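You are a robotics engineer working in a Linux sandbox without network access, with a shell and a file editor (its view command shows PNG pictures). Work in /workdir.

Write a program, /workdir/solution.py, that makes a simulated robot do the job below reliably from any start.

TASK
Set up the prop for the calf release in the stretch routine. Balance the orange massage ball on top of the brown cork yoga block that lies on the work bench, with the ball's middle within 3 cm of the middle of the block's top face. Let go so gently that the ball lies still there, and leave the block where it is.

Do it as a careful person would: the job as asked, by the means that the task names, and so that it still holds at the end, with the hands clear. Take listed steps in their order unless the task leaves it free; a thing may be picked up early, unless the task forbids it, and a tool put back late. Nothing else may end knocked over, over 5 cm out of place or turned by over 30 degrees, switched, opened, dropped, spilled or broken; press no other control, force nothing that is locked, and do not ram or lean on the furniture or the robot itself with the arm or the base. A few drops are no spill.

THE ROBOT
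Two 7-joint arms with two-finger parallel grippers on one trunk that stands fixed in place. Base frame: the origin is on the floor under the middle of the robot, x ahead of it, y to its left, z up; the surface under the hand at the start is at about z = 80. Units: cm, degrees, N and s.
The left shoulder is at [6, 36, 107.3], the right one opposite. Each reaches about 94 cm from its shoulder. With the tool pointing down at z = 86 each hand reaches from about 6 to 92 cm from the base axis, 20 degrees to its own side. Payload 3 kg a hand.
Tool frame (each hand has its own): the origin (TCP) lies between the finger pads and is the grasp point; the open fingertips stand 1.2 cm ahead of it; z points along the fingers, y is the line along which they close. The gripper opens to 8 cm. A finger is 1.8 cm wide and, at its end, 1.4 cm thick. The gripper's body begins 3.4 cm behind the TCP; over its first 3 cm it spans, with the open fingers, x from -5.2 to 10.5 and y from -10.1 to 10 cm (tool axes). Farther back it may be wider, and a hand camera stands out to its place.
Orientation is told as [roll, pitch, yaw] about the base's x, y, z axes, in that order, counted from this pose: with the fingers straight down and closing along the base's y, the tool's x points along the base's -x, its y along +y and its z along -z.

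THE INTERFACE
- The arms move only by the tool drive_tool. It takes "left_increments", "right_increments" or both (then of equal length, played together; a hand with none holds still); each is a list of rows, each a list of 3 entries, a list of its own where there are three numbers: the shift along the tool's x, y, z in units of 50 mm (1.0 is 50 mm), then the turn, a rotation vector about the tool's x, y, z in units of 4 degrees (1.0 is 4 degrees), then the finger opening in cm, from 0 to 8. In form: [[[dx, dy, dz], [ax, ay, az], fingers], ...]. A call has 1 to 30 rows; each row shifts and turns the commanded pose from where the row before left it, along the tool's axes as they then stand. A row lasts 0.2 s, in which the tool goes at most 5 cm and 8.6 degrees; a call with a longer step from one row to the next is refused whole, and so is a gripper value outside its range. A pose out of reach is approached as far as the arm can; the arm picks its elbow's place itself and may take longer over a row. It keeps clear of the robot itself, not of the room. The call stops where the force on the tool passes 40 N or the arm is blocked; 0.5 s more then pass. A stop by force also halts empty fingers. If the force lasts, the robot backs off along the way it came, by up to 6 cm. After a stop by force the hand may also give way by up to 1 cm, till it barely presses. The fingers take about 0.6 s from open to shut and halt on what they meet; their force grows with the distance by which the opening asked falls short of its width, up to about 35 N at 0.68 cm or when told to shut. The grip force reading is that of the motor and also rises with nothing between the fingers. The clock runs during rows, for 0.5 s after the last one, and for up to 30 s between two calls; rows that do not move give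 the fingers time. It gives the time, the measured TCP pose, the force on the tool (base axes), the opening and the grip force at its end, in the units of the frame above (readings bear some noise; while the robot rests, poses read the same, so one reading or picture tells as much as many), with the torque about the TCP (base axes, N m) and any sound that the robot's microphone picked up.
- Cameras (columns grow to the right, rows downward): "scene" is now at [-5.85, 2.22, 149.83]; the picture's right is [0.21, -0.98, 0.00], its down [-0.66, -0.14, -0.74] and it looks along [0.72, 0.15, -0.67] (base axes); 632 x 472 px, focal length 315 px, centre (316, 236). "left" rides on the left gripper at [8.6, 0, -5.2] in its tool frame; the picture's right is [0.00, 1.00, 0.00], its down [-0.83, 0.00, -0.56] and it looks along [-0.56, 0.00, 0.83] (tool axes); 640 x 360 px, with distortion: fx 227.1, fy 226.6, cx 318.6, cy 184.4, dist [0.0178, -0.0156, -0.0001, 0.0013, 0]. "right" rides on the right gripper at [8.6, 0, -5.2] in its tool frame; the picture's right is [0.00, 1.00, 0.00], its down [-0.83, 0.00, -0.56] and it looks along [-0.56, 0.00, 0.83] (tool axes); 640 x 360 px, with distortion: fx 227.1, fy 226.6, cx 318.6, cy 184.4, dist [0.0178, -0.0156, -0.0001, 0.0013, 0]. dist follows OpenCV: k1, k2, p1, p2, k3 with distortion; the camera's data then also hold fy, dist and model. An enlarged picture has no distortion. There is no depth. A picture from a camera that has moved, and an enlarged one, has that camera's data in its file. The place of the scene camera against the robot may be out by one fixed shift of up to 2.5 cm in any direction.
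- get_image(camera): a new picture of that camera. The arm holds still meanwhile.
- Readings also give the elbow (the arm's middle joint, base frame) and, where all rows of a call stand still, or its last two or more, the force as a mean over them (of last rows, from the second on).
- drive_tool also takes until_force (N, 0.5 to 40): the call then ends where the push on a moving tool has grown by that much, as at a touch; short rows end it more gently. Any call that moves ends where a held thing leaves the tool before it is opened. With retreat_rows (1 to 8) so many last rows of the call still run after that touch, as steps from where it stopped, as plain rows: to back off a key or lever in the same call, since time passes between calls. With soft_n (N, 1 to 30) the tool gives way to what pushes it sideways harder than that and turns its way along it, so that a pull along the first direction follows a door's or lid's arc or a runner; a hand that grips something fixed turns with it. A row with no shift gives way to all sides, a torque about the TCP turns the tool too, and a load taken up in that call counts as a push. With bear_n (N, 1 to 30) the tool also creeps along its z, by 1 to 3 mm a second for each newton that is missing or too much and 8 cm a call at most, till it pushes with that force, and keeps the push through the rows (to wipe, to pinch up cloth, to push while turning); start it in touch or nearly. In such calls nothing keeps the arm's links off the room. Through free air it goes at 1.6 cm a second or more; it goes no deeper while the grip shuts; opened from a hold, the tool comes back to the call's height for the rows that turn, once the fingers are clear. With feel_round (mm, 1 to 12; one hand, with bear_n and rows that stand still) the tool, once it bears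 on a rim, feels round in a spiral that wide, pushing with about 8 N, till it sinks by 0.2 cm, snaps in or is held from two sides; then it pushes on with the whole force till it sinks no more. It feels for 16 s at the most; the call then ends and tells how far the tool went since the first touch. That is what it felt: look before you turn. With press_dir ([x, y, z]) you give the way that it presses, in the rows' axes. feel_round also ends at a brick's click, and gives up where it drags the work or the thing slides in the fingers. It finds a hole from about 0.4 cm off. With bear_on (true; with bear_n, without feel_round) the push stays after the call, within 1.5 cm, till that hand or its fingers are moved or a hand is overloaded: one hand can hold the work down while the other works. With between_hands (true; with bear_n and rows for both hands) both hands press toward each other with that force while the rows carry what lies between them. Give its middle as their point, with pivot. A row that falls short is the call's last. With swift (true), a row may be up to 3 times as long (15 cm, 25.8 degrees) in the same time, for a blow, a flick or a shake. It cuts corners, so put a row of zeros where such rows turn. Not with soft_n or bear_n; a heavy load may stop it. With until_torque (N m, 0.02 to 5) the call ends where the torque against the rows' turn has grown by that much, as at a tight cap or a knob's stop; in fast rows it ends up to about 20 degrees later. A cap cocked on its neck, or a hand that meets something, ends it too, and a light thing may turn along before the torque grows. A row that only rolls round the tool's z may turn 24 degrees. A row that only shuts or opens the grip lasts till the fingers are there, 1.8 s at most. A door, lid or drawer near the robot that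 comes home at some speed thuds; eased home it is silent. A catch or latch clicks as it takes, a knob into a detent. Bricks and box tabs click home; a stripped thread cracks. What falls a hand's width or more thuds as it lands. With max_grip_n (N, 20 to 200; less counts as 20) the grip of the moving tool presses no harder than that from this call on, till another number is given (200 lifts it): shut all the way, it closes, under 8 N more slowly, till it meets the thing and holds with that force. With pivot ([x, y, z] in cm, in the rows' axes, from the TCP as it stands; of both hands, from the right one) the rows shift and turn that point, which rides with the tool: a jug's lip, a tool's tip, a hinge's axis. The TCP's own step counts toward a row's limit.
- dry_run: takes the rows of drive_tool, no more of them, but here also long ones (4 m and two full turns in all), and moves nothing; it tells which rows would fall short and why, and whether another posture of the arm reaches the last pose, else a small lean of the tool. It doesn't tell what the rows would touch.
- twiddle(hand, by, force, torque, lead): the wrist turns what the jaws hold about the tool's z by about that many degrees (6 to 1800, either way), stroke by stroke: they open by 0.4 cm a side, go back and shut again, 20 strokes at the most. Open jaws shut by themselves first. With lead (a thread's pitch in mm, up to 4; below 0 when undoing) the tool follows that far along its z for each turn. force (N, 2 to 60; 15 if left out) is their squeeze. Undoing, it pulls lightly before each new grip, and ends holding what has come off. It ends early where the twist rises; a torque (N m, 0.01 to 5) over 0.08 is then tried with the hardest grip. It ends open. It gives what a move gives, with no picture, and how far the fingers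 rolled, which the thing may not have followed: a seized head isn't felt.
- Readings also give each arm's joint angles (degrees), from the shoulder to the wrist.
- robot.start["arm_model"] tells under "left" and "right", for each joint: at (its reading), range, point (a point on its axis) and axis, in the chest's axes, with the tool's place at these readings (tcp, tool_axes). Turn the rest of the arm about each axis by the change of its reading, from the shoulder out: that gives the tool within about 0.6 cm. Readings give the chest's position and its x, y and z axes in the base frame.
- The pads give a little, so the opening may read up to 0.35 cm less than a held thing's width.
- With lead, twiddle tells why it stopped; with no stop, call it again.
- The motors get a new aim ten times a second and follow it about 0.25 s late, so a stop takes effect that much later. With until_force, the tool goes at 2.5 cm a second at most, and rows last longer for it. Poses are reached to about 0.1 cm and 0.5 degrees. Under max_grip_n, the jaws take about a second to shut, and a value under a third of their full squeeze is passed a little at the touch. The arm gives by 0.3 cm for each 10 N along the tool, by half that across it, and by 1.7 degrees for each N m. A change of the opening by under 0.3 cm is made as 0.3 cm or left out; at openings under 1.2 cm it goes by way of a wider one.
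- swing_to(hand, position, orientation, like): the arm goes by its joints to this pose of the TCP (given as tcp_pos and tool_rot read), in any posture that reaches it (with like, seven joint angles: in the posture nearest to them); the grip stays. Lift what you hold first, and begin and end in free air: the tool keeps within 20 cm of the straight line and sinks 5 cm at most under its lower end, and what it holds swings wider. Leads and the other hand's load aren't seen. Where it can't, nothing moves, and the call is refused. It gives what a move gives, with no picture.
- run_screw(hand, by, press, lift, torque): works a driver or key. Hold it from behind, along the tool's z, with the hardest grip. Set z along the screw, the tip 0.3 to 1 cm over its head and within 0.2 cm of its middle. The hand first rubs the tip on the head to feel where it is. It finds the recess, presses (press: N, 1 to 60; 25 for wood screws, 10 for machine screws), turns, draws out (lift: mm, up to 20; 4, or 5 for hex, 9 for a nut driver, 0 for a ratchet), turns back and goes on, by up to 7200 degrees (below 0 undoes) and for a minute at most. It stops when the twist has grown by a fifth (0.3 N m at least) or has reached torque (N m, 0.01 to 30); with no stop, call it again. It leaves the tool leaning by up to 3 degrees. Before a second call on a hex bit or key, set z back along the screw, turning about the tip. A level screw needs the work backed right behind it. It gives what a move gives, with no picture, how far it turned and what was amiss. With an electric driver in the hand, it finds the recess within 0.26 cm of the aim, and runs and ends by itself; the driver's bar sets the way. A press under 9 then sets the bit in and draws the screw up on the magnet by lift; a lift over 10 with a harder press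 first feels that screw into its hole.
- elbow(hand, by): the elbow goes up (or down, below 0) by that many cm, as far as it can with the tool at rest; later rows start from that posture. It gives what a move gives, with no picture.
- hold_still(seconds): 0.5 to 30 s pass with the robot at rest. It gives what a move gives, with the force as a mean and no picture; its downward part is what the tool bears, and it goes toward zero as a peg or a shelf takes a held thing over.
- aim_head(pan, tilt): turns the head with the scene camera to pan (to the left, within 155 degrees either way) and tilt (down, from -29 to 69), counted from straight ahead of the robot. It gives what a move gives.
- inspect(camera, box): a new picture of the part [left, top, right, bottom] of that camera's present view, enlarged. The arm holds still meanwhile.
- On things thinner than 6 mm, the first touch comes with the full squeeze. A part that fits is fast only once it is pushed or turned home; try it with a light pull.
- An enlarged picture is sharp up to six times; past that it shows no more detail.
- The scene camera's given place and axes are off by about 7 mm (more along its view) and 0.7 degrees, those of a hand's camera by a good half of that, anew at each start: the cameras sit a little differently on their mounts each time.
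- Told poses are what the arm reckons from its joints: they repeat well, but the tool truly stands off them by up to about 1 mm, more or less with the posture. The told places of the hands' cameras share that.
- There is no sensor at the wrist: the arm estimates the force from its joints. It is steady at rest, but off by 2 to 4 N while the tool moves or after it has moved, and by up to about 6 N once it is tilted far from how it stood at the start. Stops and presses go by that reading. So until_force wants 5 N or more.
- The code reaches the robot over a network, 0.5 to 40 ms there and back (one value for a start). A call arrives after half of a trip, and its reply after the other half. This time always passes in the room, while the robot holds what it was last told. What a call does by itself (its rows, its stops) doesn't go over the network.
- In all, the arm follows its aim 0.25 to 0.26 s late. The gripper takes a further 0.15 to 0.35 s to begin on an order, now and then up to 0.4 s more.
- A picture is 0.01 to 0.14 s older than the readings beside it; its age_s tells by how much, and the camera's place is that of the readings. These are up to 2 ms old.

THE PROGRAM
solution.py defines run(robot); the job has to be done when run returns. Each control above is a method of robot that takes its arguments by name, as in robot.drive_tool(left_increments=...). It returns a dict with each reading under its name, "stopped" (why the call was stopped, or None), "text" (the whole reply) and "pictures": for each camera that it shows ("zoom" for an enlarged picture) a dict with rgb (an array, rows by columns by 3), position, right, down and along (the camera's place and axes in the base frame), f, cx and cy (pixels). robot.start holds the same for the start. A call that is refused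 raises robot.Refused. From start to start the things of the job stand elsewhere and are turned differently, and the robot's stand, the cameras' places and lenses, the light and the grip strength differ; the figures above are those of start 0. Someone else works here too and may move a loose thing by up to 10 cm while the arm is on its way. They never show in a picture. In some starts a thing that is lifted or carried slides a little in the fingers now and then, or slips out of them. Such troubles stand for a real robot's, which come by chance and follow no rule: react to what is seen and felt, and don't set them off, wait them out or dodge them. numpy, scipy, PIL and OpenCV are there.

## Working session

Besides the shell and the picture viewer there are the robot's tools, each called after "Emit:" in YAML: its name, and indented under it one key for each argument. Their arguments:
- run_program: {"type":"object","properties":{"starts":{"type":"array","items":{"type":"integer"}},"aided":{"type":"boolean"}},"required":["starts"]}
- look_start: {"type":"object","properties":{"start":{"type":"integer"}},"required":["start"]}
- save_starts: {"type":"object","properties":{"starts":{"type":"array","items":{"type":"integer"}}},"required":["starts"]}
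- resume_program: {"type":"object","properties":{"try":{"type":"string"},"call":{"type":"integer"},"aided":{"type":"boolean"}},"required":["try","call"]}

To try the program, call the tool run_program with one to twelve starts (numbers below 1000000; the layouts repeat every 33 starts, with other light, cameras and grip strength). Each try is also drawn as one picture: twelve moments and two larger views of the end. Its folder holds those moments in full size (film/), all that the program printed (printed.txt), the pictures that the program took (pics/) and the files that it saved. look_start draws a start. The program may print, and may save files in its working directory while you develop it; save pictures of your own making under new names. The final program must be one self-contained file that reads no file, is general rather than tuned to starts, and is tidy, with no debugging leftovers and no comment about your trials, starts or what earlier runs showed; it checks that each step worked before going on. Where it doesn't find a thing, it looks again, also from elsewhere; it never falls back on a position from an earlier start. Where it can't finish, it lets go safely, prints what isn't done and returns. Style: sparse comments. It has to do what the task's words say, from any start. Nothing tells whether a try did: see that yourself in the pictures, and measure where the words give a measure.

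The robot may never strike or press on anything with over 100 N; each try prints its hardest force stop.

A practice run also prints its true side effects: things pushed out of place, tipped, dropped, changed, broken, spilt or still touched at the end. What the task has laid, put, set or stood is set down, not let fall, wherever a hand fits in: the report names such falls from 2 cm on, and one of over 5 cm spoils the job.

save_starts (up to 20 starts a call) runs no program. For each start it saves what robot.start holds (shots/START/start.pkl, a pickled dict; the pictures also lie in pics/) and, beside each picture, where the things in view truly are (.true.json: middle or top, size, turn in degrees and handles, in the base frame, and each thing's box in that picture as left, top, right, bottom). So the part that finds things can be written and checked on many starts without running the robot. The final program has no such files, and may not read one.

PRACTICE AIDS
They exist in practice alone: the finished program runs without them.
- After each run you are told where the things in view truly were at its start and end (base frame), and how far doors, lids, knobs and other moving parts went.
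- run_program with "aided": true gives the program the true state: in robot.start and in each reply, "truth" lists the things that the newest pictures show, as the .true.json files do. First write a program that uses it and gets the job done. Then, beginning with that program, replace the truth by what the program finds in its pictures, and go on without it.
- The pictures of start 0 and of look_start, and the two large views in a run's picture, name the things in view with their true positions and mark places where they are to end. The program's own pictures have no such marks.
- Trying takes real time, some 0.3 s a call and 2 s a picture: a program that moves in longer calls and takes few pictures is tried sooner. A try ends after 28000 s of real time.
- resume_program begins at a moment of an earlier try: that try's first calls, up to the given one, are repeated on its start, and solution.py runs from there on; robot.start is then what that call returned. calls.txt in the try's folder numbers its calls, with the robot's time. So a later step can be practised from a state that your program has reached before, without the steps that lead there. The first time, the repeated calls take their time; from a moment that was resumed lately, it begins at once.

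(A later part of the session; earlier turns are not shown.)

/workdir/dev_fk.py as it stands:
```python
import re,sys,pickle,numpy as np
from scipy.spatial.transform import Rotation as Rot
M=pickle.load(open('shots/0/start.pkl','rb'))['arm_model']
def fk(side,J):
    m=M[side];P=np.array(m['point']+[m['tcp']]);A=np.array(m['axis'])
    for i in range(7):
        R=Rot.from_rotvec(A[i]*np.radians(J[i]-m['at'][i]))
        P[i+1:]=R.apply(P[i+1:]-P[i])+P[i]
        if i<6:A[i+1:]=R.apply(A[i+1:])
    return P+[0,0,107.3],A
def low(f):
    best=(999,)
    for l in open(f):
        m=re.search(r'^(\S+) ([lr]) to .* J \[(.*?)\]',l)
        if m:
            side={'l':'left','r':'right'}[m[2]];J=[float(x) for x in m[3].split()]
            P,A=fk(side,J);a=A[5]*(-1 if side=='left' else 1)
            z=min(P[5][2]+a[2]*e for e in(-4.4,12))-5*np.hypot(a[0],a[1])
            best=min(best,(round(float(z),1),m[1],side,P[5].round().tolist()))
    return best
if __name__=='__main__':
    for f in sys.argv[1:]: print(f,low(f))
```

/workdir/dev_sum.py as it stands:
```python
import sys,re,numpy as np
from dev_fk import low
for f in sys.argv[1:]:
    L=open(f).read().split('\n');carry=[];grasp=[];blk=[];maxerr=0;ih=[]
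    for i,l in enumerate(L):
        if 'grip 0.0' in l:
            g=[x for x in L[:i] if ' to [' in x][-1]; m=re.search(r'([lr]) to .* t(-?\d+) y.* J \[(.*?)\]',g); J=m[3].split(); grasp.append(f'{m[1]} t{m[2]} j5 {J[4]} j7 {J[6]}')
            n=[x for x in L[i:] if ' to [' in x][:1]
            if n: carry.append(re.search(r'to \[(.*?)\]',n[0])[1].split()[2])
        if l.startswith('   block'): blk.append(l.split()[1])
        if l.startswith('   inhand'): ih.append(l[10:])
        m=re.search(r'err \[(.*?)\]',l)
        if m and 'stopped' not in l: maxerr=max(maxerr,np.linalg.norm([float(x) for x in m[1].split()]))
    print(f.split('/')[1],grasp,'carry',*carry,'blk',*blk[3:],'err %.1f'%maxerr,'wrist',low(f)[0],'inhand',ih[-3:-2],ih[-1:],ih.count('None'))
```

```bash
cd /workdir && ls && wc -l part_vision.py part_motion.py dev_trace.py && cat part_vision.py
```

```text
dev_base.py
dev_blk.py
dev_chroma.py
dev_data.py
dev_eval.py
dev_fk.py
dev_list.py
dev_mont.py
dev_over.py
dev_pic.py
dev_plan.py
dev_sum.py
dev_trace.py
part_motion.py
part_vision.py
pics
runs
shots
solution.py
start0
  219 part_vision.py
  553 part_motion.py
   18 dev_trace.py
  790 total
"""Balance the orange massage ball on the middle of the cork yoga block."""
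from collections import namedtuple
from contextlib import suppress
from functools import cached_property
from itertools import product

import cv2
import numpy as np
from scipy.ndimage import map_coordinates
from scipy.optimize import minimize
from scipy.spatial.transform import Rotation

BENCH_Z = 80.0
BALL_R = 3.15
BLOCK_HALF = np.array([11.4, 7.6, 3.8])
BLOCK_LOOKS = 0.975  # its rounded edges make the outline look this much smaller
ON_BENCH = BENCH_Z + BALL_R
ON_BLOCK = ON_BENCH + 2 * BLOCK_HALF[2]
UP = np.array([0.0, 0.0, 1.0])
WORK_AREA = np.array([(x, y, BENCH_Z) for x in range(45, 110) for y in range(-55, 56)])


def unit(v):
    return v / np.linalg.norm(v, axis=-1, keepdims=True)


def flat_distance(a, b):
    return float(np.hypot(a[0] - b[0], a[1] - b[1]))


def heading(degrees):
    return np.array([np.cos(np.radians(degrees)), np.sin(np.radians(degrees)), 0.0])


class Block(namedtuple("Block", "x y yaw")):
    CORNERS = np.array(list(product((-1, 1), repeat=3))) * BLOCK_HALF

    @property
    def middle(self):
        return np.array([self.x, self.y, BENCH_Z + BLOCK_HALF[2]])

    @property
    def seat(self):
        """Where the ball's middle is to end."""
        return np.array([self.x, self.y, ON_BLOCK])

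    @property
    def axes(self):
        return np.array([heading(self.yaw), heading(self.yaw + 90), UP])

    def corners(self, size=1.0):
        return self.middle + size * self.CORNERS @ self.axes

    def distance(self, points):
        """Signed distance of points from the block's surface."""
        out = np.abs((points - self.middle) @ self.axes.T) - BLOCK_HALF
        return np.linalg.norm(np.maximum(out, 0), axis=-1) + np.minimum(out.max(axis=-1), 0)

    def is_under(self, point):
        return self.distance(np.array([point[0], point[1], self.middle[2]])) < 0.5


class View:
    """An undistorted picture, its colours told as log ratios against the bench's wood."""

    def __init__(self, picture):
        self.f = picture["f"]
        self.lens = np.array([[self.f, 0, picture["cx"]],
                              [0, picture.get("fy", self.f), picture["cy"]], [0, 0, 1.0]])
        self.position = np.array(picture["position"], float)
        self.axes = np.array([picture[k] for k in ("right", "down", "along")], float)
        rgb = np.asarray(picture["rgb"], np.float32)
        if picture.get("dist") is not None:
            maps = cv2.initUndistortRectifyMap(self.lens, np.array(picture["dist"], float), None,
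                                               self.lens, rgb.shape[1::-1], cv2.CV_32FC1)
            rgb = cv2.remap(rgb, *maps, cv2.INTER_LINEAR, borderMode=cv2.BORDER_REPLICATE)
        logs = np.log(cv2.GaussianBlur(rgb, (0, 0), 1.0) + 4)
        red, yellow = logs[..., 0] - logs[..., 1], logs[..., 1] - logs[..., 2]
        pixels = self.project(WORK_AREA)[0]
        tones = np.c_[self.sample(red, pixels), self.sample(yellow, pixels)]
        tones = tones[((tones > (0.02, 0.08)) & (tones < (0.4, 0.5))).all(axis=1)]
        wood = np.median(tones, axis=0) if len(tones) > 50 else (0.17, 0.24)
        self.red, self.yellow = red - np.float32(wood[0]), yellow - np.float32(wood[1])

    def project(self, points):
        seen = (points - self.position) @ self.axes.T @ self.lens.T
        return seen[..., :2] / np.maximum(seen[..., 2:], 1e-3), seen[..., 2]

    def rays(self, pixels):
        return unit(np.c_[pixels, np.ones(len(pixels))] @ np.linalg.inv(self.lens).T @ self.axes)

    def on_level(self, rays, z):
        return self.position + rays * (z - self.position[2]) / np.minimum(rays[..., 2:], -1e-3)

    @staticmethod
    def sample(image, pixels):
        return map_coordinates(image, [pixels[..., 1], pixels[..., 0]], order=1, cval=0.0)

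    @staticmethod
    def outlines(mask, opening):
        kernel = cv2.getStructuringElement(cv2.MORPH_ELLIPSE, (opening, opening))
        mask = cv2.morphologyEx(mask.astype(np.uint8), cv2.MORPH_OPEN, kernel)
        found = cv2.findContours(mask, cv2.RETR_EXTERNAL, cv2.CHAIN_APPROX_NONE)[0]
        return [c[:, 0].astype(float) for c in found if cv2.contourArea(c) > 40]

    def spheres(self, squash=1.0):
        """Round orange things as (share of the rim seen, direction, range at the ball's size).

        squash is how far the fingers have narrowed the ball along the picture's rows.
        """
        orange = (self.red > 0.26) & (self.yellow > 0.2) & (self.yellow < 1.9 * self.red)
        found = []
        for outline in self.outlines(orange, 3):
            core = (outline + outline.mean(axis=0)) / 2
            rim = outline[((outline > 1) & (outline < np.array(orange.shape[::-1]) - 2)).all(1)]
            if len(rim) < 20 or np.median(self.sample(self.red, core)) < 0.35:
                continue
            rays = self.rays(rim)
            rays = unit(rays + np.outer(rays @ self.axes[0], self.axes[0]) * (1 / squash - 1))
            cone = fit_cone(rays, 1 / self.f)
            if cone:
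                share, direction, angle = cone
                found.append((share, direction, BALL_R / np.sin(angle)))
        return sorted(found, key=lambda sphere: -sphere[0])

    def find_ball(self, block):
        """The ball lying on the bench or the block, as (share of its rim seen, middle)."""
        for share, direction, distance in self.spheres():
            places = [self.on_level(direction, ON_BENCH)]
            raised = self.on_level(direction, ON_BLOCK)
            if block and block.is_under(raised):
                places.append(raised)
            by_size = self.position + direction * distance
            place = min(places, key=lambda p: np.linalg.norm(p - by_size))
            if np.linalg.norm(place - by_size) < 0.8 + 0.04 * distance + 0.001 * distance ** 2:
                return share, place
            if share > 0.8 and ON_BENCH < by_size[2] < ON_BLOCK + 3:
                return share / 2, by_size
        return 0.0, None

    def find_block(self, guess=None):
        """The best fit of the block's outline, as (share of the outline confirmed, block)."""
        tint = (2 * self.red + self.yellow) / 3
        brown = (self.red < 0.3) & (np.abs(self.yellow - 1.2 * self.red) < 0.13)
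        cork = (np.clip(tint, -0.03, 0.13) * brown).astype(np.float32)
        ground = np.clip(tint, -0.03, 0.13).astype(np.float32)
        guesses = [guess] if guess else []
        for level in (0.04, 0.07):
            for outline in self.outlines(cv2.GaussianBlur(cork, (0, 0), 1.5) > level, 7):
                patch = self.on_level(self.rays(outline), BENCH_Z + 1.5 * BLOCK_HALF[2])
                (x, y), sides, turn = cv2.minAreaRect(patch[:, :2].astype(np.float32))
                if 8 < min(sides) and 14 < max(sides) < 48 and np.hypot(x, y) < 140:
                    if all(flat_distance(g, (x, y)) > 3 for g in guesses[bool(guess):]):
                        guesses += [Block(x, y, turn + extra) for extra in (0, 45, 90, 135)]
        if not guesses:
            return 0.0, None

        def support(values, band):
            pixels, depth = self.project(Block(*values[:3]).corners(values[3]))
            if depth.min() < 3:
                return 0.0
            hull = cv2.convexHull(pixels.astype(np.float32))[:, 0].astype(float)
            edges = np.roll(hull, -1, axis=0) - hull
            rim = hull[:, None] + edges[:, None] * np.linspace(0.04, 0.96, 20)[:, None]
            width = max(2.0, band * self.f / depth.mean())
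            outward = (unit(edges)[:, None, ::-1] * [1, -1]
                       * width * np.array([0.3, 0.65, 1.0])[:, None, None, None])
            inside = self.sample(cork, rim - outward).mean(axis=0)
            outside = self.sample(ground, rim + outward).mean(axis=0)
            steps = np.tanh((inside - outside) / 0.05) * np.clip(inside / 0.04, 0, 1)
            return (np.average(steps.mean(axis=1), weights=np.linalg.norm(edges, axis=1))
                    - 10 * (values[3] - BLOCK_LOOKS) ** 2)

        def fit(start, band):
            simplex = np.array(start) + np.vstack([np.zeros(4), np.diag([1, 1, 8, -0.03]) * band])
            best = minimize(lambda v: -support(v, band), start, method="Nelder-Mead", options={
                "initial_simplex": simplex, "xatol": 0.1 * band, "fatol": 0.01, "maxfev": 160})
            return -best.fun, tuple(best.x)

        rough = sorted((fit((*g, BLOCK_LOOKS), 2.5) for g in guesses), reverse=True)[:3]
        share, values = max(fit(fit(values, 1.2)[1], 0.6) for _, values in rough)
        return share, Block(*values[:3])

    @cached_property
    def open_ground(self):
        """For each pixel, how many pixels off the nearest thing is that isn't wood, cork or ball."""
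        known = (self.red > -0.1) & (np.abs(self.yellow - 1.2 * self.red)
                                     < 0.1 + 0.25 * np.maximum(self.red, 0))
        other = cv2.morphologyEx((~known).astype(np.uint8), cv2.MORPH_OPEN, np.ones((3, 3)))
        other = cv2.morphologyEx(other, cv2.MORPH_CLOSE, np.ones((9, 9)))
        return np.minimum(cv2.distanceTransform(1 - other, cv2.DIST_L2, 3), 1000)

    def room_around(self, points):
        """How many cm are seen to be free around each point, or around the bench under it."""
        pixels, depth = self.project(np.stack([points, points * [1, 1, 0] + BENCH_Z * UP]))
        return (self.sample(self.open_ground, pixels) * np.maximum(depth, 0)).max(axis=0) / self.f


def fit_cone(rays, pixel):
    """The round cone that most rays lie on, as (share of its rim seen, axis, half angle)."""
    picks = np.random.default_rng(0).integers(len(rays), size=(150, 3))
    a, b, c = rays[picks].transpose(1, 0, 2)
    axes = unit(np.cross(b - a, c - a) + 1e-15)
    axes *= np.sign((axes * a).sum(axis=1, keepdims=True))
    angles = np.arccos(np.clip((axes * a).sum(axis=1), -1, 1))
    misses = np.arccos(np.clip(axes @ rays.T, -1, 1)) - angles[:, None]
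    votes = ((np.abs(misses) < pixel).sum(axis=1) - (misses > 3 * pixel).sum(axis=1) / 2)
    miss = misses[np.argmax(np.where(angles < 0.6, votes, -np.inf))]
    for _ in range(3):
        rim = rays[np.abs(miss) < 1.2 * pixel]
        if len(rim) < max(15, 0.35 * len(rays)):
            return None
        axis = unit(np.linalg.lstsq(rim, np.ones(len(rim)), rcond=None)[0])
        angle = np.arccos(np.clip(rim @ axis, -1, 1)).mean()
        miss = np.arccos(np.clip(rays @ axis, -1, 1)) - angle
    across = unit(np.cross(axis, rim[0]))
    bearings = np.arctan2(rim @ across, rim @ np.cross(axis, across))
    share = np.count_nonzero(np.histogram(bearings, 24, (-np.pi, np.pi))[0]) / 24
    return (share, axis, angle + 0.7 * pixel) if share > 0.35 else None
```

```bash
cd /workdir && cat part_motion.py && cat dev_trace.py
```

```text
OPEN = 8.0
ARM_LENGTH = 71.7
WRIST_BACK, WRIST_ASIDE = 20.7, 8.8
WRIST_SPAN, WRIST_RADIUS = (-4.5, 4.0, 12.0), 5.0
GRASP_POINT = np.array([0.0, 0.0, 0.2])
HOVER_Z = BENCH_Z + 28
TRAVEL_Z = BENCH_Z + 38
HAND_OUTLINE = np.array(
    [(x, y, 1.2) for x in (-0.9, 0.9) for y in (-5.4, 5.4)]
    + [(x * half, y, z) for half, z in ((2.5, -3.4), (3.2, -10.0))
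       for x in (-1, 1) for y in (-10, -6, 6, 10)]
    + [(10.5, -1.5, -6.0), (10.5, 1.5, -6.0), (8.6, 0.0, -4.7), (-5.2, -1.5, -5.0), (-5.2, 1.5, -5.0)]
    + [(x, y, -15.0) for x, y in ((5, 0), (-5, 0), (0, 8), (0, -8))])


class Setback(Exception):
    """A step didn't work out; the job goes on after a fresh look."""


class Stuck(Exception):
    """The job can't be finished."""


def tool_axes(roll, pitch, yaw):
    turn = Rotation.from_euler("xyz", [roll, pitch, yaw], degrees=True)
    return turn.as_matrix() @ np.diag([-1.0, 1.0, -1.0])


class Pose(namedtuple("Pose", "position tilt yaw")):
    """A tool pose whose fingers close along a level line; a positive tilt raises the camera."""

    @property
    def axes(self):
        return tool_axes(0, self.tilt, self.yaw)

    def shifted(self, shift):
        return self._replace(position=self.position + shift)

    def at_height(self, z):
        return self.shifted(UP * (z - self.position[2]))

    def backed(self, distance):
        return self.shifted(-distance * self.axes[:, 2])

    def toward(self, other, share):
        return Pose(*(a + (b - a) * share for a, b in zip(self, other)))

    def to_base(self, points):
        return self.position + points @ self.axes.T

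    def to_tool(self, points):
        return (points - self.position) @ self.axes

    def with_point_at(self, point, place):
        return self._replace(position=place - self.axes @ point)


class Hand:
    def __init__(self, robot, side):
        self.robot, self.side, self.reading = robot, side, robot.start
        self.outward = 1 if side == "left" else -1
        self.shoulder = (np.array(robot.start["chest position"])
                         + robot.start["arm_model"][side]["point"][0])
        self.opening = OPEN
        self.parked = False

    def read(self, name):
        return np.array(self.reading[f"{self.side}_{name}"], float)

    def look(self):
        return View(self.robot.get_image(camera=self.side)["pictures"][self.side])

    def bearing(self, place):
        return np.degrees(np.arctan2(place[1] - self.shoulder[1], place[0] - self.shoulder[0]))

    @property
    def pose(self):
        _, tilt, yaw = self.read("tool_rot")
        position = self.read("tcp_pos")
        by_joint = self.bearing(position) + self.outward * self.read("joint angles")[6]
        return Pose(position, tilt, yaw + 360 * round((by_joint - yaw) / 360))

    @property
    def holding(self):
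        return self.opening == 0 and 1.3 * BALL_R < self.read("gripper_width") < 2.2 * BALL_R

    def posed(self, place, tilt, spin=180):
        """A pose at this place; with a spin of 180 degrees the camera is on the far side."""
        return Pose(np.array(place, float), tilt, self.bearing(place) - self.outward * spin)

    def wrist(self, pose):
        """The wrist joint's middle and its axis, which points to the robot's other side."""
        flange = pose.backed(WRIST_BACK)
        aside = pose.axes @ unit(flange.to_tool(self.shoulder) * [1, 1, 0])
        return (flange.position + WRIST_ASIDE * aside,
                self.outward * np.cross(aside, pose.axes[:, 2]))

    def slack(self, pose):
        """How many cm the arm could still stretch in this pose."""
        return ARM_LENGTH - np.linalg.norm(self.wrist(pose)[0] - self.shoulder)

    def outline(self, pose):
        """Points on the hand and on the underside of the wrist."""
        middle, axis = self.wrist(pose)
        housing = middle + np.outer(WRIST_SPAN, axis) - WRIST_RADIUS * UP
        return np.vstack([pose.to_base(HAND_OUTLINE), housing])

    def reach_left(self, place):
        """How many cm beyond this place the hand reaches at its best tilt."""
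        reach = ARM_LENGTH + np.hypot(WRIST_BACK, WRIST_ASIDE)
        return reach - np.linalg.norm(place - self.shoulder)

    def drawn_in(self, pose, spare, level=True):
        """The pose, brought toward the shoulder as far as it takes to leave that much slack."""
        inward = unit((self.shoulder - pose.position) * [1, 1, not level])
        for _ in range(4):
            pose = pose.shifted(inward * max(0.0, spare - self.slack(pose)))
        return pose

    def drive(self, rows, **options):
        for first in range(0, len(rows), 30):
            increments = {f"{self.side}_increments": rows[first:first + 30]}
            self.reading = self.robot.drive_tool(**increments, **options)
            if self.reading["stopped"]:
                break
        return self.reading["stopped"]

    def steer(self, goal, step, **options):
        """Go straight to the goal by at most step cm a row; gives the reason for a stop."""
        start = self.pose
        turn = np.hypot(goal.tilt - start.tilt, goal.yaw - start.yaw)
        count = int(max(np.linalg.norm(goal.position - start.position) / step, turn / 7)) + 1
        paces = np.convolve(np.ones(count), np.ones(3 if step > 0.5 else 1))
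        position, axes = start.position, tool_axes(*self.read("tool_rot"))
        rows = []
        for share in np.cumsum(paces) / paces.sum():
            pose = start.toward(goal, share)
            shift = (pose.position - position) @ axes
            twist = Rotation.from_matrix(axes.T @ pose.axes).as_rotvec(degrees=True)
            rows.append([(shift / 5).tolist(), (twist / 4).tolist(), self.opening])
            position, axes = pose.position, pose.axes
        self.parked = False
        return self.drive(rows, **options)

    def move(self, goal, step=4.0, within=1.5, **options):
        held = self.holding
        for _ in range(2):
            stopped = self.steer(goal, step, **options)
            if held and not self.holding:
                raise Setback("the ball slipped out of the fingers")
            if stopped:
                raise Setback(stopped)
            miss = np.linalg.norm(self.pose.position - goal.position)
            if miss < within:
                return
        if miss > 1.5:
            raise Setback(f"the {self.side} hand fell short by {miss:.1f} cm")

    def grip(self, opening, rows=2):
        self.opening = opening
        self.drive([[[0, 0, 0], [0, 0, 0], opening]] * rows)

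    def raise_elbow(self):
        with suppress(self.robot.Refused):
            self.reading = self.robot.elbow(hand=self.side, by=8)

    def rise(self, z):
        if self.pose.position[2] < z - 1:
            self.move(self.drawn_in(self.pose.at_height(z), 1.0))

    def travel(self, goal):
        """Take the empty hand to the goal over the top of what stands on the bench."""
        self.rise(HOVER_Z)
        self.move(self.drawn_in(goal.at_height(max(goal.position[2], HOVER_Z)), 1.5))
        if goal.position[2] < HOVER_Z:
            self.move(goal, 3.0)

    def look_down_on(self, place, z=HOVER_Z):
        above = self.posed(place - 6 * heading(self.bearing(place)), 30).at_height(z)
        self.travel(self.drawn_in(above, 3.0))
        return self.look()

    def park(self):
        if not self.parked:
            now = self.pose
            place = self.shoulder + [36, 14 * self.outward, 0]
            yaw = now.yaw + self.bearing(place) - self.bearing(now.position)
            self.rise(TRAVEL_Z - 4)
            self.move(Pose(place, 10.0, yaw).at_height(TRAVEL_Z))
            self.parked = True


class Job:
    def __init__(self, robot):
        self.robot = robot
        self.hands = [Hand(robot, "left"), Hand(robot, "right")]
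        self.views = [View(robot.start["pictures"][name]) for name in ("scene", "left", "right")]
        self.ball = self.block = None
        self.block_lost = True
        self.set_on_block = False
        self.head_error = np.zeros(3)
        self.held_at = GRASP_POINT
        self.sight_error = np.zeros(3)

    # Finding things

    def adopt(self, views):
        """Take the best near sighting of each missing thing; true once both are known."""
        def best(sightings):
            ranked = [(share - flat_distance(thing, view.position) / 150 - view.position[2] / 200,
                       thing) for view, (share, thing) in zip(views, sightings) if share > 0.47]
            return max(ranked, key=lambda found: found[0])[1] if ranked else None

        if self.block_lost:
            self.block = best([view.find_block() for view in views])
            self.block_lost = self.block is None
        if self.ball is None:
            self.ball = best([view.find_ball(self.block) for view in views])
        return self.ball is not None and not self.block_lost

    def survey(self):
        """Find both things in the first pictures and line the head's camera up with the hands'."""
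        self.adopt(self.views)
        by_head = self.views[0].find_ball(self.block)[1]
        if by_head is not None and self.ball is not None and flat_distance(by_head, self.ball) < 8:
            self.head_error = (by_head - self.ball) * [1, 1, 0]
            self.views[0].position -= self.head_error

    def look_with_head(self):
        view = View(self.robot.get_image(camera="scene")["pictures"]["scene"])
        view.position -= self.head_error
        self.views.append(view)
        return view

    def search(self):
        """Look for what is missing, with the head first and then from above with the hands."""
        for hand in self.hands:
            hand.park()
        for pan in (0, 30, -30):
            self.robot.aim_head(pan=pan, tilt=42)
            if self.adopt([self.look_with_head()]):
                return
        self.robot.aim_head(pan=0, tilt=42)
        for hand in self.hands:
            for x, y in ((50, 15), (80, 10), (65, 45)):
                place = np.array([x, y * hand.outward, BENCH_Z])
                if self.adopt([hand.look_down_on(place, TRAVEL_Z)]):
                    return
            hand.park()
        raise Stuck(f"the {'ball' if self.ball is None else 'block'} is nowhere to be seen")

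    def track_block(self, view, beyond=0.0):
        """Update the block's place; gives how far off it was, or None if it doesn't show."""
        share, block = view.find_block(self.block)
        if share < 0.45:
            return None
        shift = flat_distance(block, self.block)
        if shift >= beyond:
            self.block = block
        return shift

    def examine(self, hand):
        """Look at the ball from above; true if the block shows in the same picture."""
        for other in self.hands:
            if other is not hand:
                other.park()
        for _ in range(4):
            view = hand.look_down_on(self.ball)
            self.views.append(view)
            block_shows = self.track_block(view) is not None
            expected, self.ball = self.ball, view.find_ball(self.block)[1]
            if self.ball is None:
                raise Setback("the ball isn't where it was")
            if flat_distance(expected, self.ball) < 4:
                return block_shows
        raise Setback("the ball doesn't lie still")

    def ball_in_hand(self, hand, view):
        """The ball's middle in the tool frame as the hand's camera sees it, or None."""
        squash = np.clip(hand.read("gripper_width") / (2 * BALL_R), 0.89, 1)
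        for _, direction, distance in view.spheres(squash):
            point = hand.pose.to_tool(view.position + direction * distance)
            if np.linalg.norm(point) < 4.5:
                return point
        return None

    # Planning

    def room_for(self, points):
        """How far each point is from the block and from whatever else stands on the bench."""
        seen = np.zeros(len(points))
        for view in self.views:
            # A newer look from straight above overrules older ones.
            under = np.linalg.norm((points - view.position)[:, :2], axis=1) < 13
            seen[under & (view.axes[2, 2] < -0.98)] = 0
            seen = np.maximum(seen, view.room_around(points))
        return np.minimum(seen, self.block.distance(points))

    def best_pose(self, hand, place, point):
        """The easiest pose with room to spare that has this tool point at the place, and its cost."""
        angles = np.array(list(product(range(0, 61, 5), range(0, 191, 10))), float)
        poses = [hand.posed(place, *pair).with_point_at(point, place) for pair in angles]
        outlines = np.array([hand.outline(pose) for pose in poses])
        heights = outlines[..., 2] - BENCH_Z
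        slack = np.array([hand.slack(pose) for pose in poses])
        room = self.room_for(outlines.reshape(-1, 3)).reshape(heights.shape)
        gap = np.minimum(self.block.distance(outlines), heights).min(axis=1)
        crowding = np.maximum(3 - room, 0) ** 2 * np.interp(heights, (8, 14), (1, 0.15))
        costs = (np.abs(angles - (20, 180)) @ (1 / 20, 1 / 60)
                 + 0.6 * np.maximum(4 - slack, 0) + 30 * np.maximum(-slack, 0)
                 + 0.5 * np.maximum(slack - 40, 0)
                 + crowding.sum(axis=1) + 40 * np.maximum(1.5 - gap, 0))
        return poses[int(np.argmin(costs))], costs.min()

    def placers(self):
        """The hands that reach the block's middle, or else the one that gets nearest."""
        reach = {hand: hand.reach_left(self.block.seat) for hand in self.hands}
        return [hand for hand in self.hands if reach[hand] >= min(4, max(reach.values()))]

    def choose_picker(self, at_ball=None):
        def effort(hand):
            cost = self.best_pose(hand, self.ball, GRASP_POINT)[1]
            return cost - 4 * (hand in self.placers()) - 8 * (hand is at_ball)

        if max(hand.reach_left(self.ball) for hand in self.hands) < (-3 if at_ball else -10):
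            raise Stuck("the ball lies out of reach")
        return min(self.hands, key=effort)

    def carry_height(self, hand, goal):
        """The lowest level at which hand and ball clear everything on the way to the goal."""
        start = hand.pose
        way = [start.toward(goal, share) for share in np.linspace(0, 1, 25)]
        z = max(start.position[2], goal.position[2])
        while z < HOVER_Z:
            level = [pose.at_height(z) for pose in way]
            swept = np.vstack([hand.outline(pose) for pose in level])
            balls = np.array([pose.to_base(self.held_at) for pose in level])
            if min(self.room_for(swept).min(), self.room_for(balls).min() - BALL_R) > 1.2:
                break
            z += 2
        return z

    # Handling the ball

    @property
    def firmly_held(self):
        return abs(self.held_at[0]) < 1.1 and self.held_at[2] < 1.0

    def pick(self, hand):
        def reaching(pose):
            return hand.drawn_in(pose.with_point_at(GRASP_POINT, self.ball), 0.0, level=False)

        grasp = reaching(self.best_pose(hand, self.ball, GRASP_POINT)[0])
        hand.travel(grasp.backed(9))
        if grasp.tilt > 35:
            hand.raise_elbow()
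        view = hand.look()
        if (self.track_block(view, beyond=3) or 0) > 3:
            raise Setback("the block isn't where it was")
        ball = view.find_ball(self.block)[1]
        if ball is None or flat_distance(ball, self.ball) > 2:
            raise Setback("the ball isn't where it was")
        self.ball, self.set_on_block = ball, False
        grasp = reaching(grasp)
        hand.move(grasp.backed(5.5), 1.5, within=0.3)
        hand.move(grasp, 0.5, within=0.3, until_force=12)
        point = self.ball_in_hand(hand, hand.look())
        if point is None or np.linalg.norm(point - hand.pose.to_tool(self.ball)) > 2.2:
            raise Setback("the ball isn't between the fingers")
        hand.grip(0.0)
        if not hand.holding:
            raise Setback("the fingers didn't get hold of the ball")
        self.held_at = hand.pose.to_tool(self.ball) * [1, 0, 1]
        gripped = self.ball_in_hand(hand, hand.look())
        self.sight_error = (point if gripped is None else gripped) - self.held_at

    def check_grip(self, hand):
        """Follow any sliding of the ball in the fingers; gives the picture taken for it."""
        view = hand.look()
        point = self.ball_in_hand(hand, view)
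        if point is not None:
            self.held_at = (point - self.sight_error) * [1, 0, 1]
        else:
            hand.grip(0.0)
            if not hand.holding:
                raise Setback("the ball slipped out of the fingers")
        return view

    def carry(self, hand, goal, watch=False):
        """Take the ball to the goal; with watch, break off where it works loose early on."""
        z = self.carry_height(hand, goal)
        start, end = hand.drawn_in(hand.pose.at_height(z), 0.0), hand.drawn_in(goal.at_height(z), 0.3)
        hand.move(start, 2.0)
        length = flat_distance(start.position, end.position)
        if watch and length > 32:
            hand.move(start.toward(end, 1 - 24 / length), 2.5)
            self.track_block(self.check_grip(hand), beyond=3)
            if not self.firmly_held:
                raise Setback("the ball has slid to the edge of the pads")
        hand.move(end, 2.5)
        if z > goal.position[2] + 0.5:
            hand.move(goal, 2.0)

    def set_down(self, hand, pose, place):
        """Lower the ball till it bears on the place, ease the load and let go."""
        def resting():
            return hand.drawn_in(pose.with_point_at(self.held_at, place), 0.4)

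        hand.move(resting().shifted(1.5 * UP), 1.2)
        if (self.track_block(self.check_grip(hand), beyond=2.5) or 0) > 2.5:
            raise Setback("the block isn't where it was")
        rest = resting()
        hand.move(rest.shifted(UP), 0.5, within=0.3)
        for _ in range(3):
            touched = hand.steer(rest.shifted(-1.2 * UP), 0.1, until_force=6)
            if not hand.holding:
                raise Setback("the ball slipped out of the fingers")
            if not touched:
                raise Setback("the ball met nothing to rest on")
            self.check_grip(hand)
            if hand.pose.to_base(self.held_at)[2] < place[2] + 0.15:
                break
        hand.steer(hand.pose.shifted(0.1 * UP), 0.05)
        self.let_go(hand)

    def let_go(self, hand):
        self.ball = hand.pose.to_base(self.held_at)
        for opening in (2 * BALL_R - 0.1, 2 * BALL_R + 0.4, OPEN):
            hand.grip(opening)
        if hand.read("gripper_width") < OPEN - 0.5:
            hand.grip(OPEN, rows=5)
        hand.move(hand.pose.backed(8), 0.8)

    def put_aside(self, hand):
        """Set the ball on a free spot of the bench, for a fresh grip or for the other hand."""
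        self.track_block(self.look_with_head(), beyond=3)
        here = hand.pose.position
        spots = np.array([(x, y, 0.0) for x in range(60, 73, 3) for y in range(-21, 22, 3)]
                         + [self.ball + (here - self.ball) * share for share in (0.4, 0.7, 1)])
        spots[:, 2] = ON_BENCH
        reach = [min(10, hand.reach_left(spot), max(h.reach_left(spot) for h in self.placers()))
                 for spot in spots]
        merit = (np.minimum(self.room_for(spots), 14) + reach
                 - 0.06 * np.linalg.norm(spots - here, axis=1)
                 - 0.04 * np.linalg.norm(spots - self.block.seat, axis=1))
        spot = spots[np.argmax(merit)]
        pose = self.best_pose(hand, spot, self.held_at)[0]
        self.carry(hand, pose.shifted(2.5 * UP))
        self.set_down(hand, pose, spot)

    def balance(self, hand):
        """Bring the ball over the block, find the block's middle anew and set the ball there."""
        def lookout(height):
            seat = self.block.seat
            above = seat - 4 * heading(hand.bearing(seat)) + height * UP
            return hand.drawn_in(hand.posed(above, 30), 1.0)

        self.carry(hand, lookout(5), watch=True)
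        for _ in range(4):
            shift = self.track_block(self.check_grip(hand))
            if shift is not None and shift < 3:
                break
            hand.move(lookout(20 if shift is None else 5), 2.5)
        else:
            self.block_lost = True
            raise Setback("the block isn't where it was")
        if hand.reach_left(self.block.seat) < -2:
            self.put_aside(hand)
            if hand in self.placers():
                raise Stuck("the block's middle is out of reach")
            return
        self.set_down(hand, self.best_pose(hand, self.block.seat, self.held_at)[0], self.block.seat)
        self.set_on_block = True

    def is_balanced(self, hand):
        """Whether the ball lies still near the middle of the block's top."""
        if abs(self.ball[2] - ON_BLOCK) > 2 or flat_distance(self.ball, self.block) > 2.5:
            return False
        self.robot.hold_still(seconds=3)
        later = hand.look().find_ball(self.block)[1]
        if later is None or flat_distance(later, self.ball) > 0.15:
            raise Setback("the ball doesn't lie still")
        return True

    # The whole job

    def clear_hands(self):
        """Open a hand that has lost the ball, and draw empty hands back from the things."""
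        for hand in self.hands:
            if hand.holding:
                continue
            if hand.opening != OPEN:
                self.ball = hand.pose.at_height(ON_BENCH).position
                hand.grip(OPEN)
            if hand.pose.position[2] < ON_BLOCK + 3:
                hand.steer(hand.pose.backed(7), 1.0)

    def advance(self):
        """Move the ball one leg of its way; true once it is seen to lie where it should."""
        self.clear_hands()
        hand = next((hand for hand in self.hands if hand.holding), None)
        if hand is None:
            if self.ball is None or self.block_lost:
                self.search()
            at_work = [hand for hand in self.hands if not hand.parked]
            hand = at_work[0] if self.set_on_block and at_work else self.choose_picker()
            if self.examine(hand) and self.set_on_block and self.is_balanced(hand):
                return True
            self.set_on_block = False
            if self.choose_picker(at_ball=hand) is not hand:
                return False
            self.pick(hand)
        if self.firmly_held and hand in self.placers() and not self.block_lost:
            self.balance(hand)
        else:
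            self.put_aside(hand)
        return False

    def do(self):
        self.survey()
        for _ in range(20):
            try:
                if self.advance():
                    return
            except (Setback, self.robot.Refused) as setback:
                print(f"Trying again: {setback}")
        raise Stuck("too many tries failed")

    def withdraw(self):
        """Leave both hands empty and clear; a ball that is still held is lowered first."""
        try:
            for hand in self.hands:
                if hand.holding:
                    hand.steer(hand.pose.at_height(ON_BENCH - 1), 0.3, until_force=8)
                    self.let_go(hand)
            self.clear_hands()
            for hand in self.hands:
                hand.park()
        except (Setback, self.robot.Refused) as setback:
            print(f"The hands couldn't be drawn back all the way: {setback}")


def run(robot):
    job = Job(robot)
    try:
        job.do()
        print(f"The ball lies still, {flat_distance(job.ball, job.block):.1f} cm "
              "from the middle of the block's top.")
    except Stuck as reason:
        print(f"Not done: the ball isn't balanced on the block, as {reason}.")
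    job.withdraw()


def _wrap(cls, name, show):
    inner = getattr(cls, name)
    def outer(self, *a, **k):
        r = inner(self, *a, **k)
        with open('trace.txt', 'a') as f: print(show(self, r, *a, **k), file=f)
        return r
    setattr(cls, name, outer)
np.set_printoptions(precision=2, suppress=True)
def _tr(h):
    return [t['centre'] for t in h.reading.get('truth', []) if t['name'] in ('massage ball', 'yoga block')]
_wrap(Hand, 'steer', lambda h, r, g, *a, **k: f"{h.reading['time']} {h.side[0]} to {g.position} t{g.tilt:.0f} y{g.yaw:.0f} err {h.pose.position-g.position} {h.pose.tilt-g.tilt:.1f} {h.pose.yaw-g.yaw:.1f} sl {h.slack(g):.1f} w {h.read('gripper_width')} F {h.read('ft_force')} J {h.read('joint angles').round().astype(int)} {(r or '')[:110]} {_tr(h) or ''}")
_wrap(Hand, 'grip', lambda h, r, g, *a, **k: f"{h.reading['time']} grip {g:.1f} w {h.read('gripper_width')} {h.read('grasp_force')} {h.pose.position} {_tr(h) or ''}")
_wrap(View, 'find_ball', lambda v, r, *a: f"   ball {r[0]:.2f} {r[1]} from {v.position}")
_wrap(View, 'find_block', lambda v, r, *a: f"   block {r[0]:.2f} {r[1] and np.array(r[1])}")
_wrap(Job, 'ball_in_hand', lambda v, r, *a: f"   inhand {r}")
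_wrap(Hand, 'raise_elbow', lambda h, r: f"{h.reading['time']} elbow {h.read('elbow')} {h.read('joint angles')} {h.reading['stopped']} {h.reading['text'][:100]!r}")
```

```bash
cd /workdir && ls runs && python3 dev_sum.py runs/009*/trace.txt 2>&1 | tail -60
```

```text
003_start0
004_start0
005_start0
006_start1
006_start23
007_start12
007_start15
007_start2
007_start20
007_start25
007_start29
007_start3
007_start9
008_start1004
008_start1007
008_start1016
008_start1017
008_start1021
008_start1022
008_start2018
008_start2027
009_start12
009_start13
009_start20
009_start41
009_start49
009_start52
009_start56
009_start57
009_start12 ['l t45 j5 -40 j7 -152'] carry 95.75 blk 0.49 0.02 0.28 0.78 0.75 0.93 err 0.1 wrist 83.8 inhand ['[-0.63  0.23  0.29]'] ['[-0.51  0.22  0.33]'] 0
009_start13 ['l t20 j5 -40 j7 -156'] carry 109.75 blk 0.70 0.14 0.91 0.65 0.65 0.91 err 0.2 wrist 93.1 inhand ['[ 0.42  0.02 -0.48]'] ['[ 0.54  0.   -0.5 ]'] 0
009_start20 ['l t20 j5 -21 j7 -73'] carry 95.75 blk 0.84 0.15 0.66 0.62 0.91 err 0.2 wrist 94.5 inhand ['[ 0.53 -0.13 -0.43]'] ['[-0.31 -0.11 -0.22]'] 0
009_start41 ['l t20 j5 -36 j7 -161'] carry 95.75 blk 0.89 0.25 0.71 0.72 0.92 err 0.2 wrist 93.3 inhand ['[-0.66  0.02  1.23]'] ['[-0.47  0.08  1.17]'] 0
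009_start49 ['l t45 j5 -31 j7 -157'] carry 95.75 blk 0.48 0.00 0.38 0.72 0.71 0.93 err 0.2 wrist 84.2 inhand ['[0.14 0.19 0.1 ]'] ['[0.34 0.21 0.03]'] 0
009_start52 ['l t25 j5 -39 j7 -161'] carry 95.75 blk 0.27 0.00 0.35 0.61 0.63 0.91 err 0.1 wrist 91.7 inhand ['[-0.14  0.02 -0.33]'] ['[-0.01  0.02 -0.37]'] 0
009_start56 ['r t55 j5 -20 j7 -196', 'l t20 j5 -23 j7 -166'] carry 86.5 95.75 blk 0.83 0.39 0.89 0.00 0.87 0.22 0.69 0.61 0.91 err 0.2 wrist 82.2 inhand ['[-0.4  -0.56 -0.1 ]'] ['[-0.23 -0.49 -0.14]'] 0
009_start57 ['l t20 j5 -35 j7 -163', 'l t20 j5 -35 j7 -154'] carry 95.75 95.75 blk 0.23 0.00 0.41 0.53 0.05 0.87 0.27 0.67 0.67 0.90 err 0.2 wrist 93.9 inhand ['[-0.53  0.48  0.09]'] ['[-0.42  0.47  0.08]'] 0
```

```bash
cd /workdir && for d in runs/009*; do echo == $d; cat $d/printed.txt; grep elbow $d/trace.txt; done; cat part_vision.py part_motion.py dev_trace.py | cmp - solution.py
```

```text
== runs/009_start12
The ball lies still, 0.4 cm from the middle of the block's top.
17.3 elbow [ 34.    27.41 121.8 ] [  16.4   49.1    2.5   88.2  -42.1   -3.2 -142.9] None 'time: 17.3\nleft_tcp_pos: [80.28, 4.15, 89.58]\nleft_tool_rot: [-0.1, 45.3, 156.9]\nleft_ft_force: [-0.'
== runs/009_start13
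The ball lies still, 0.2 cm from the middle of the block's top.
== runs/009_start20
The ball lies still, 0.2 cm from the middle of the block's top.
== runs/009_start41
The ball lies still, 0.1 cm from the middle of the block's top.
== runs/009_start49
The ball lies still, 0.4 cm from the middle of the block's top.
17.5 elbow [ 28.29  17.21 122.11] [  39.5   48.5    2.1   89.5  -37.2   -3.5 -147.4] None 'time: 17.5\nleft_tcp_pos: [62.4, -21.63, 89.63]\nleft_tool_rot: [-0.2, 44.9, 134.2]\nleft_ft_force: [1.'
== runs/009_start52
The ball lies still, 0.2 cm from the middle of the block's top.
== runs/009_start56
The ball lies still, 0.6 cm from the middle of the block's top.
17.1 elbow [ 37.21 -33.99 116.7 ] [  -2.5   59.7   23.6   83.2   -4.7  -12.6 -201. ] None 'time: 17.1\nleft_tcp_pos: [42.03, 50.03, 118.01]\nleft_tool_rot: [0.1, 10.1, 35.9]\nleft_ft_force: [-0.'
== runs/009_start57
Trying again: the ball has slid to the edge of the pads
The ball lies still, 0.4 cm from the middle of the block's top.
```

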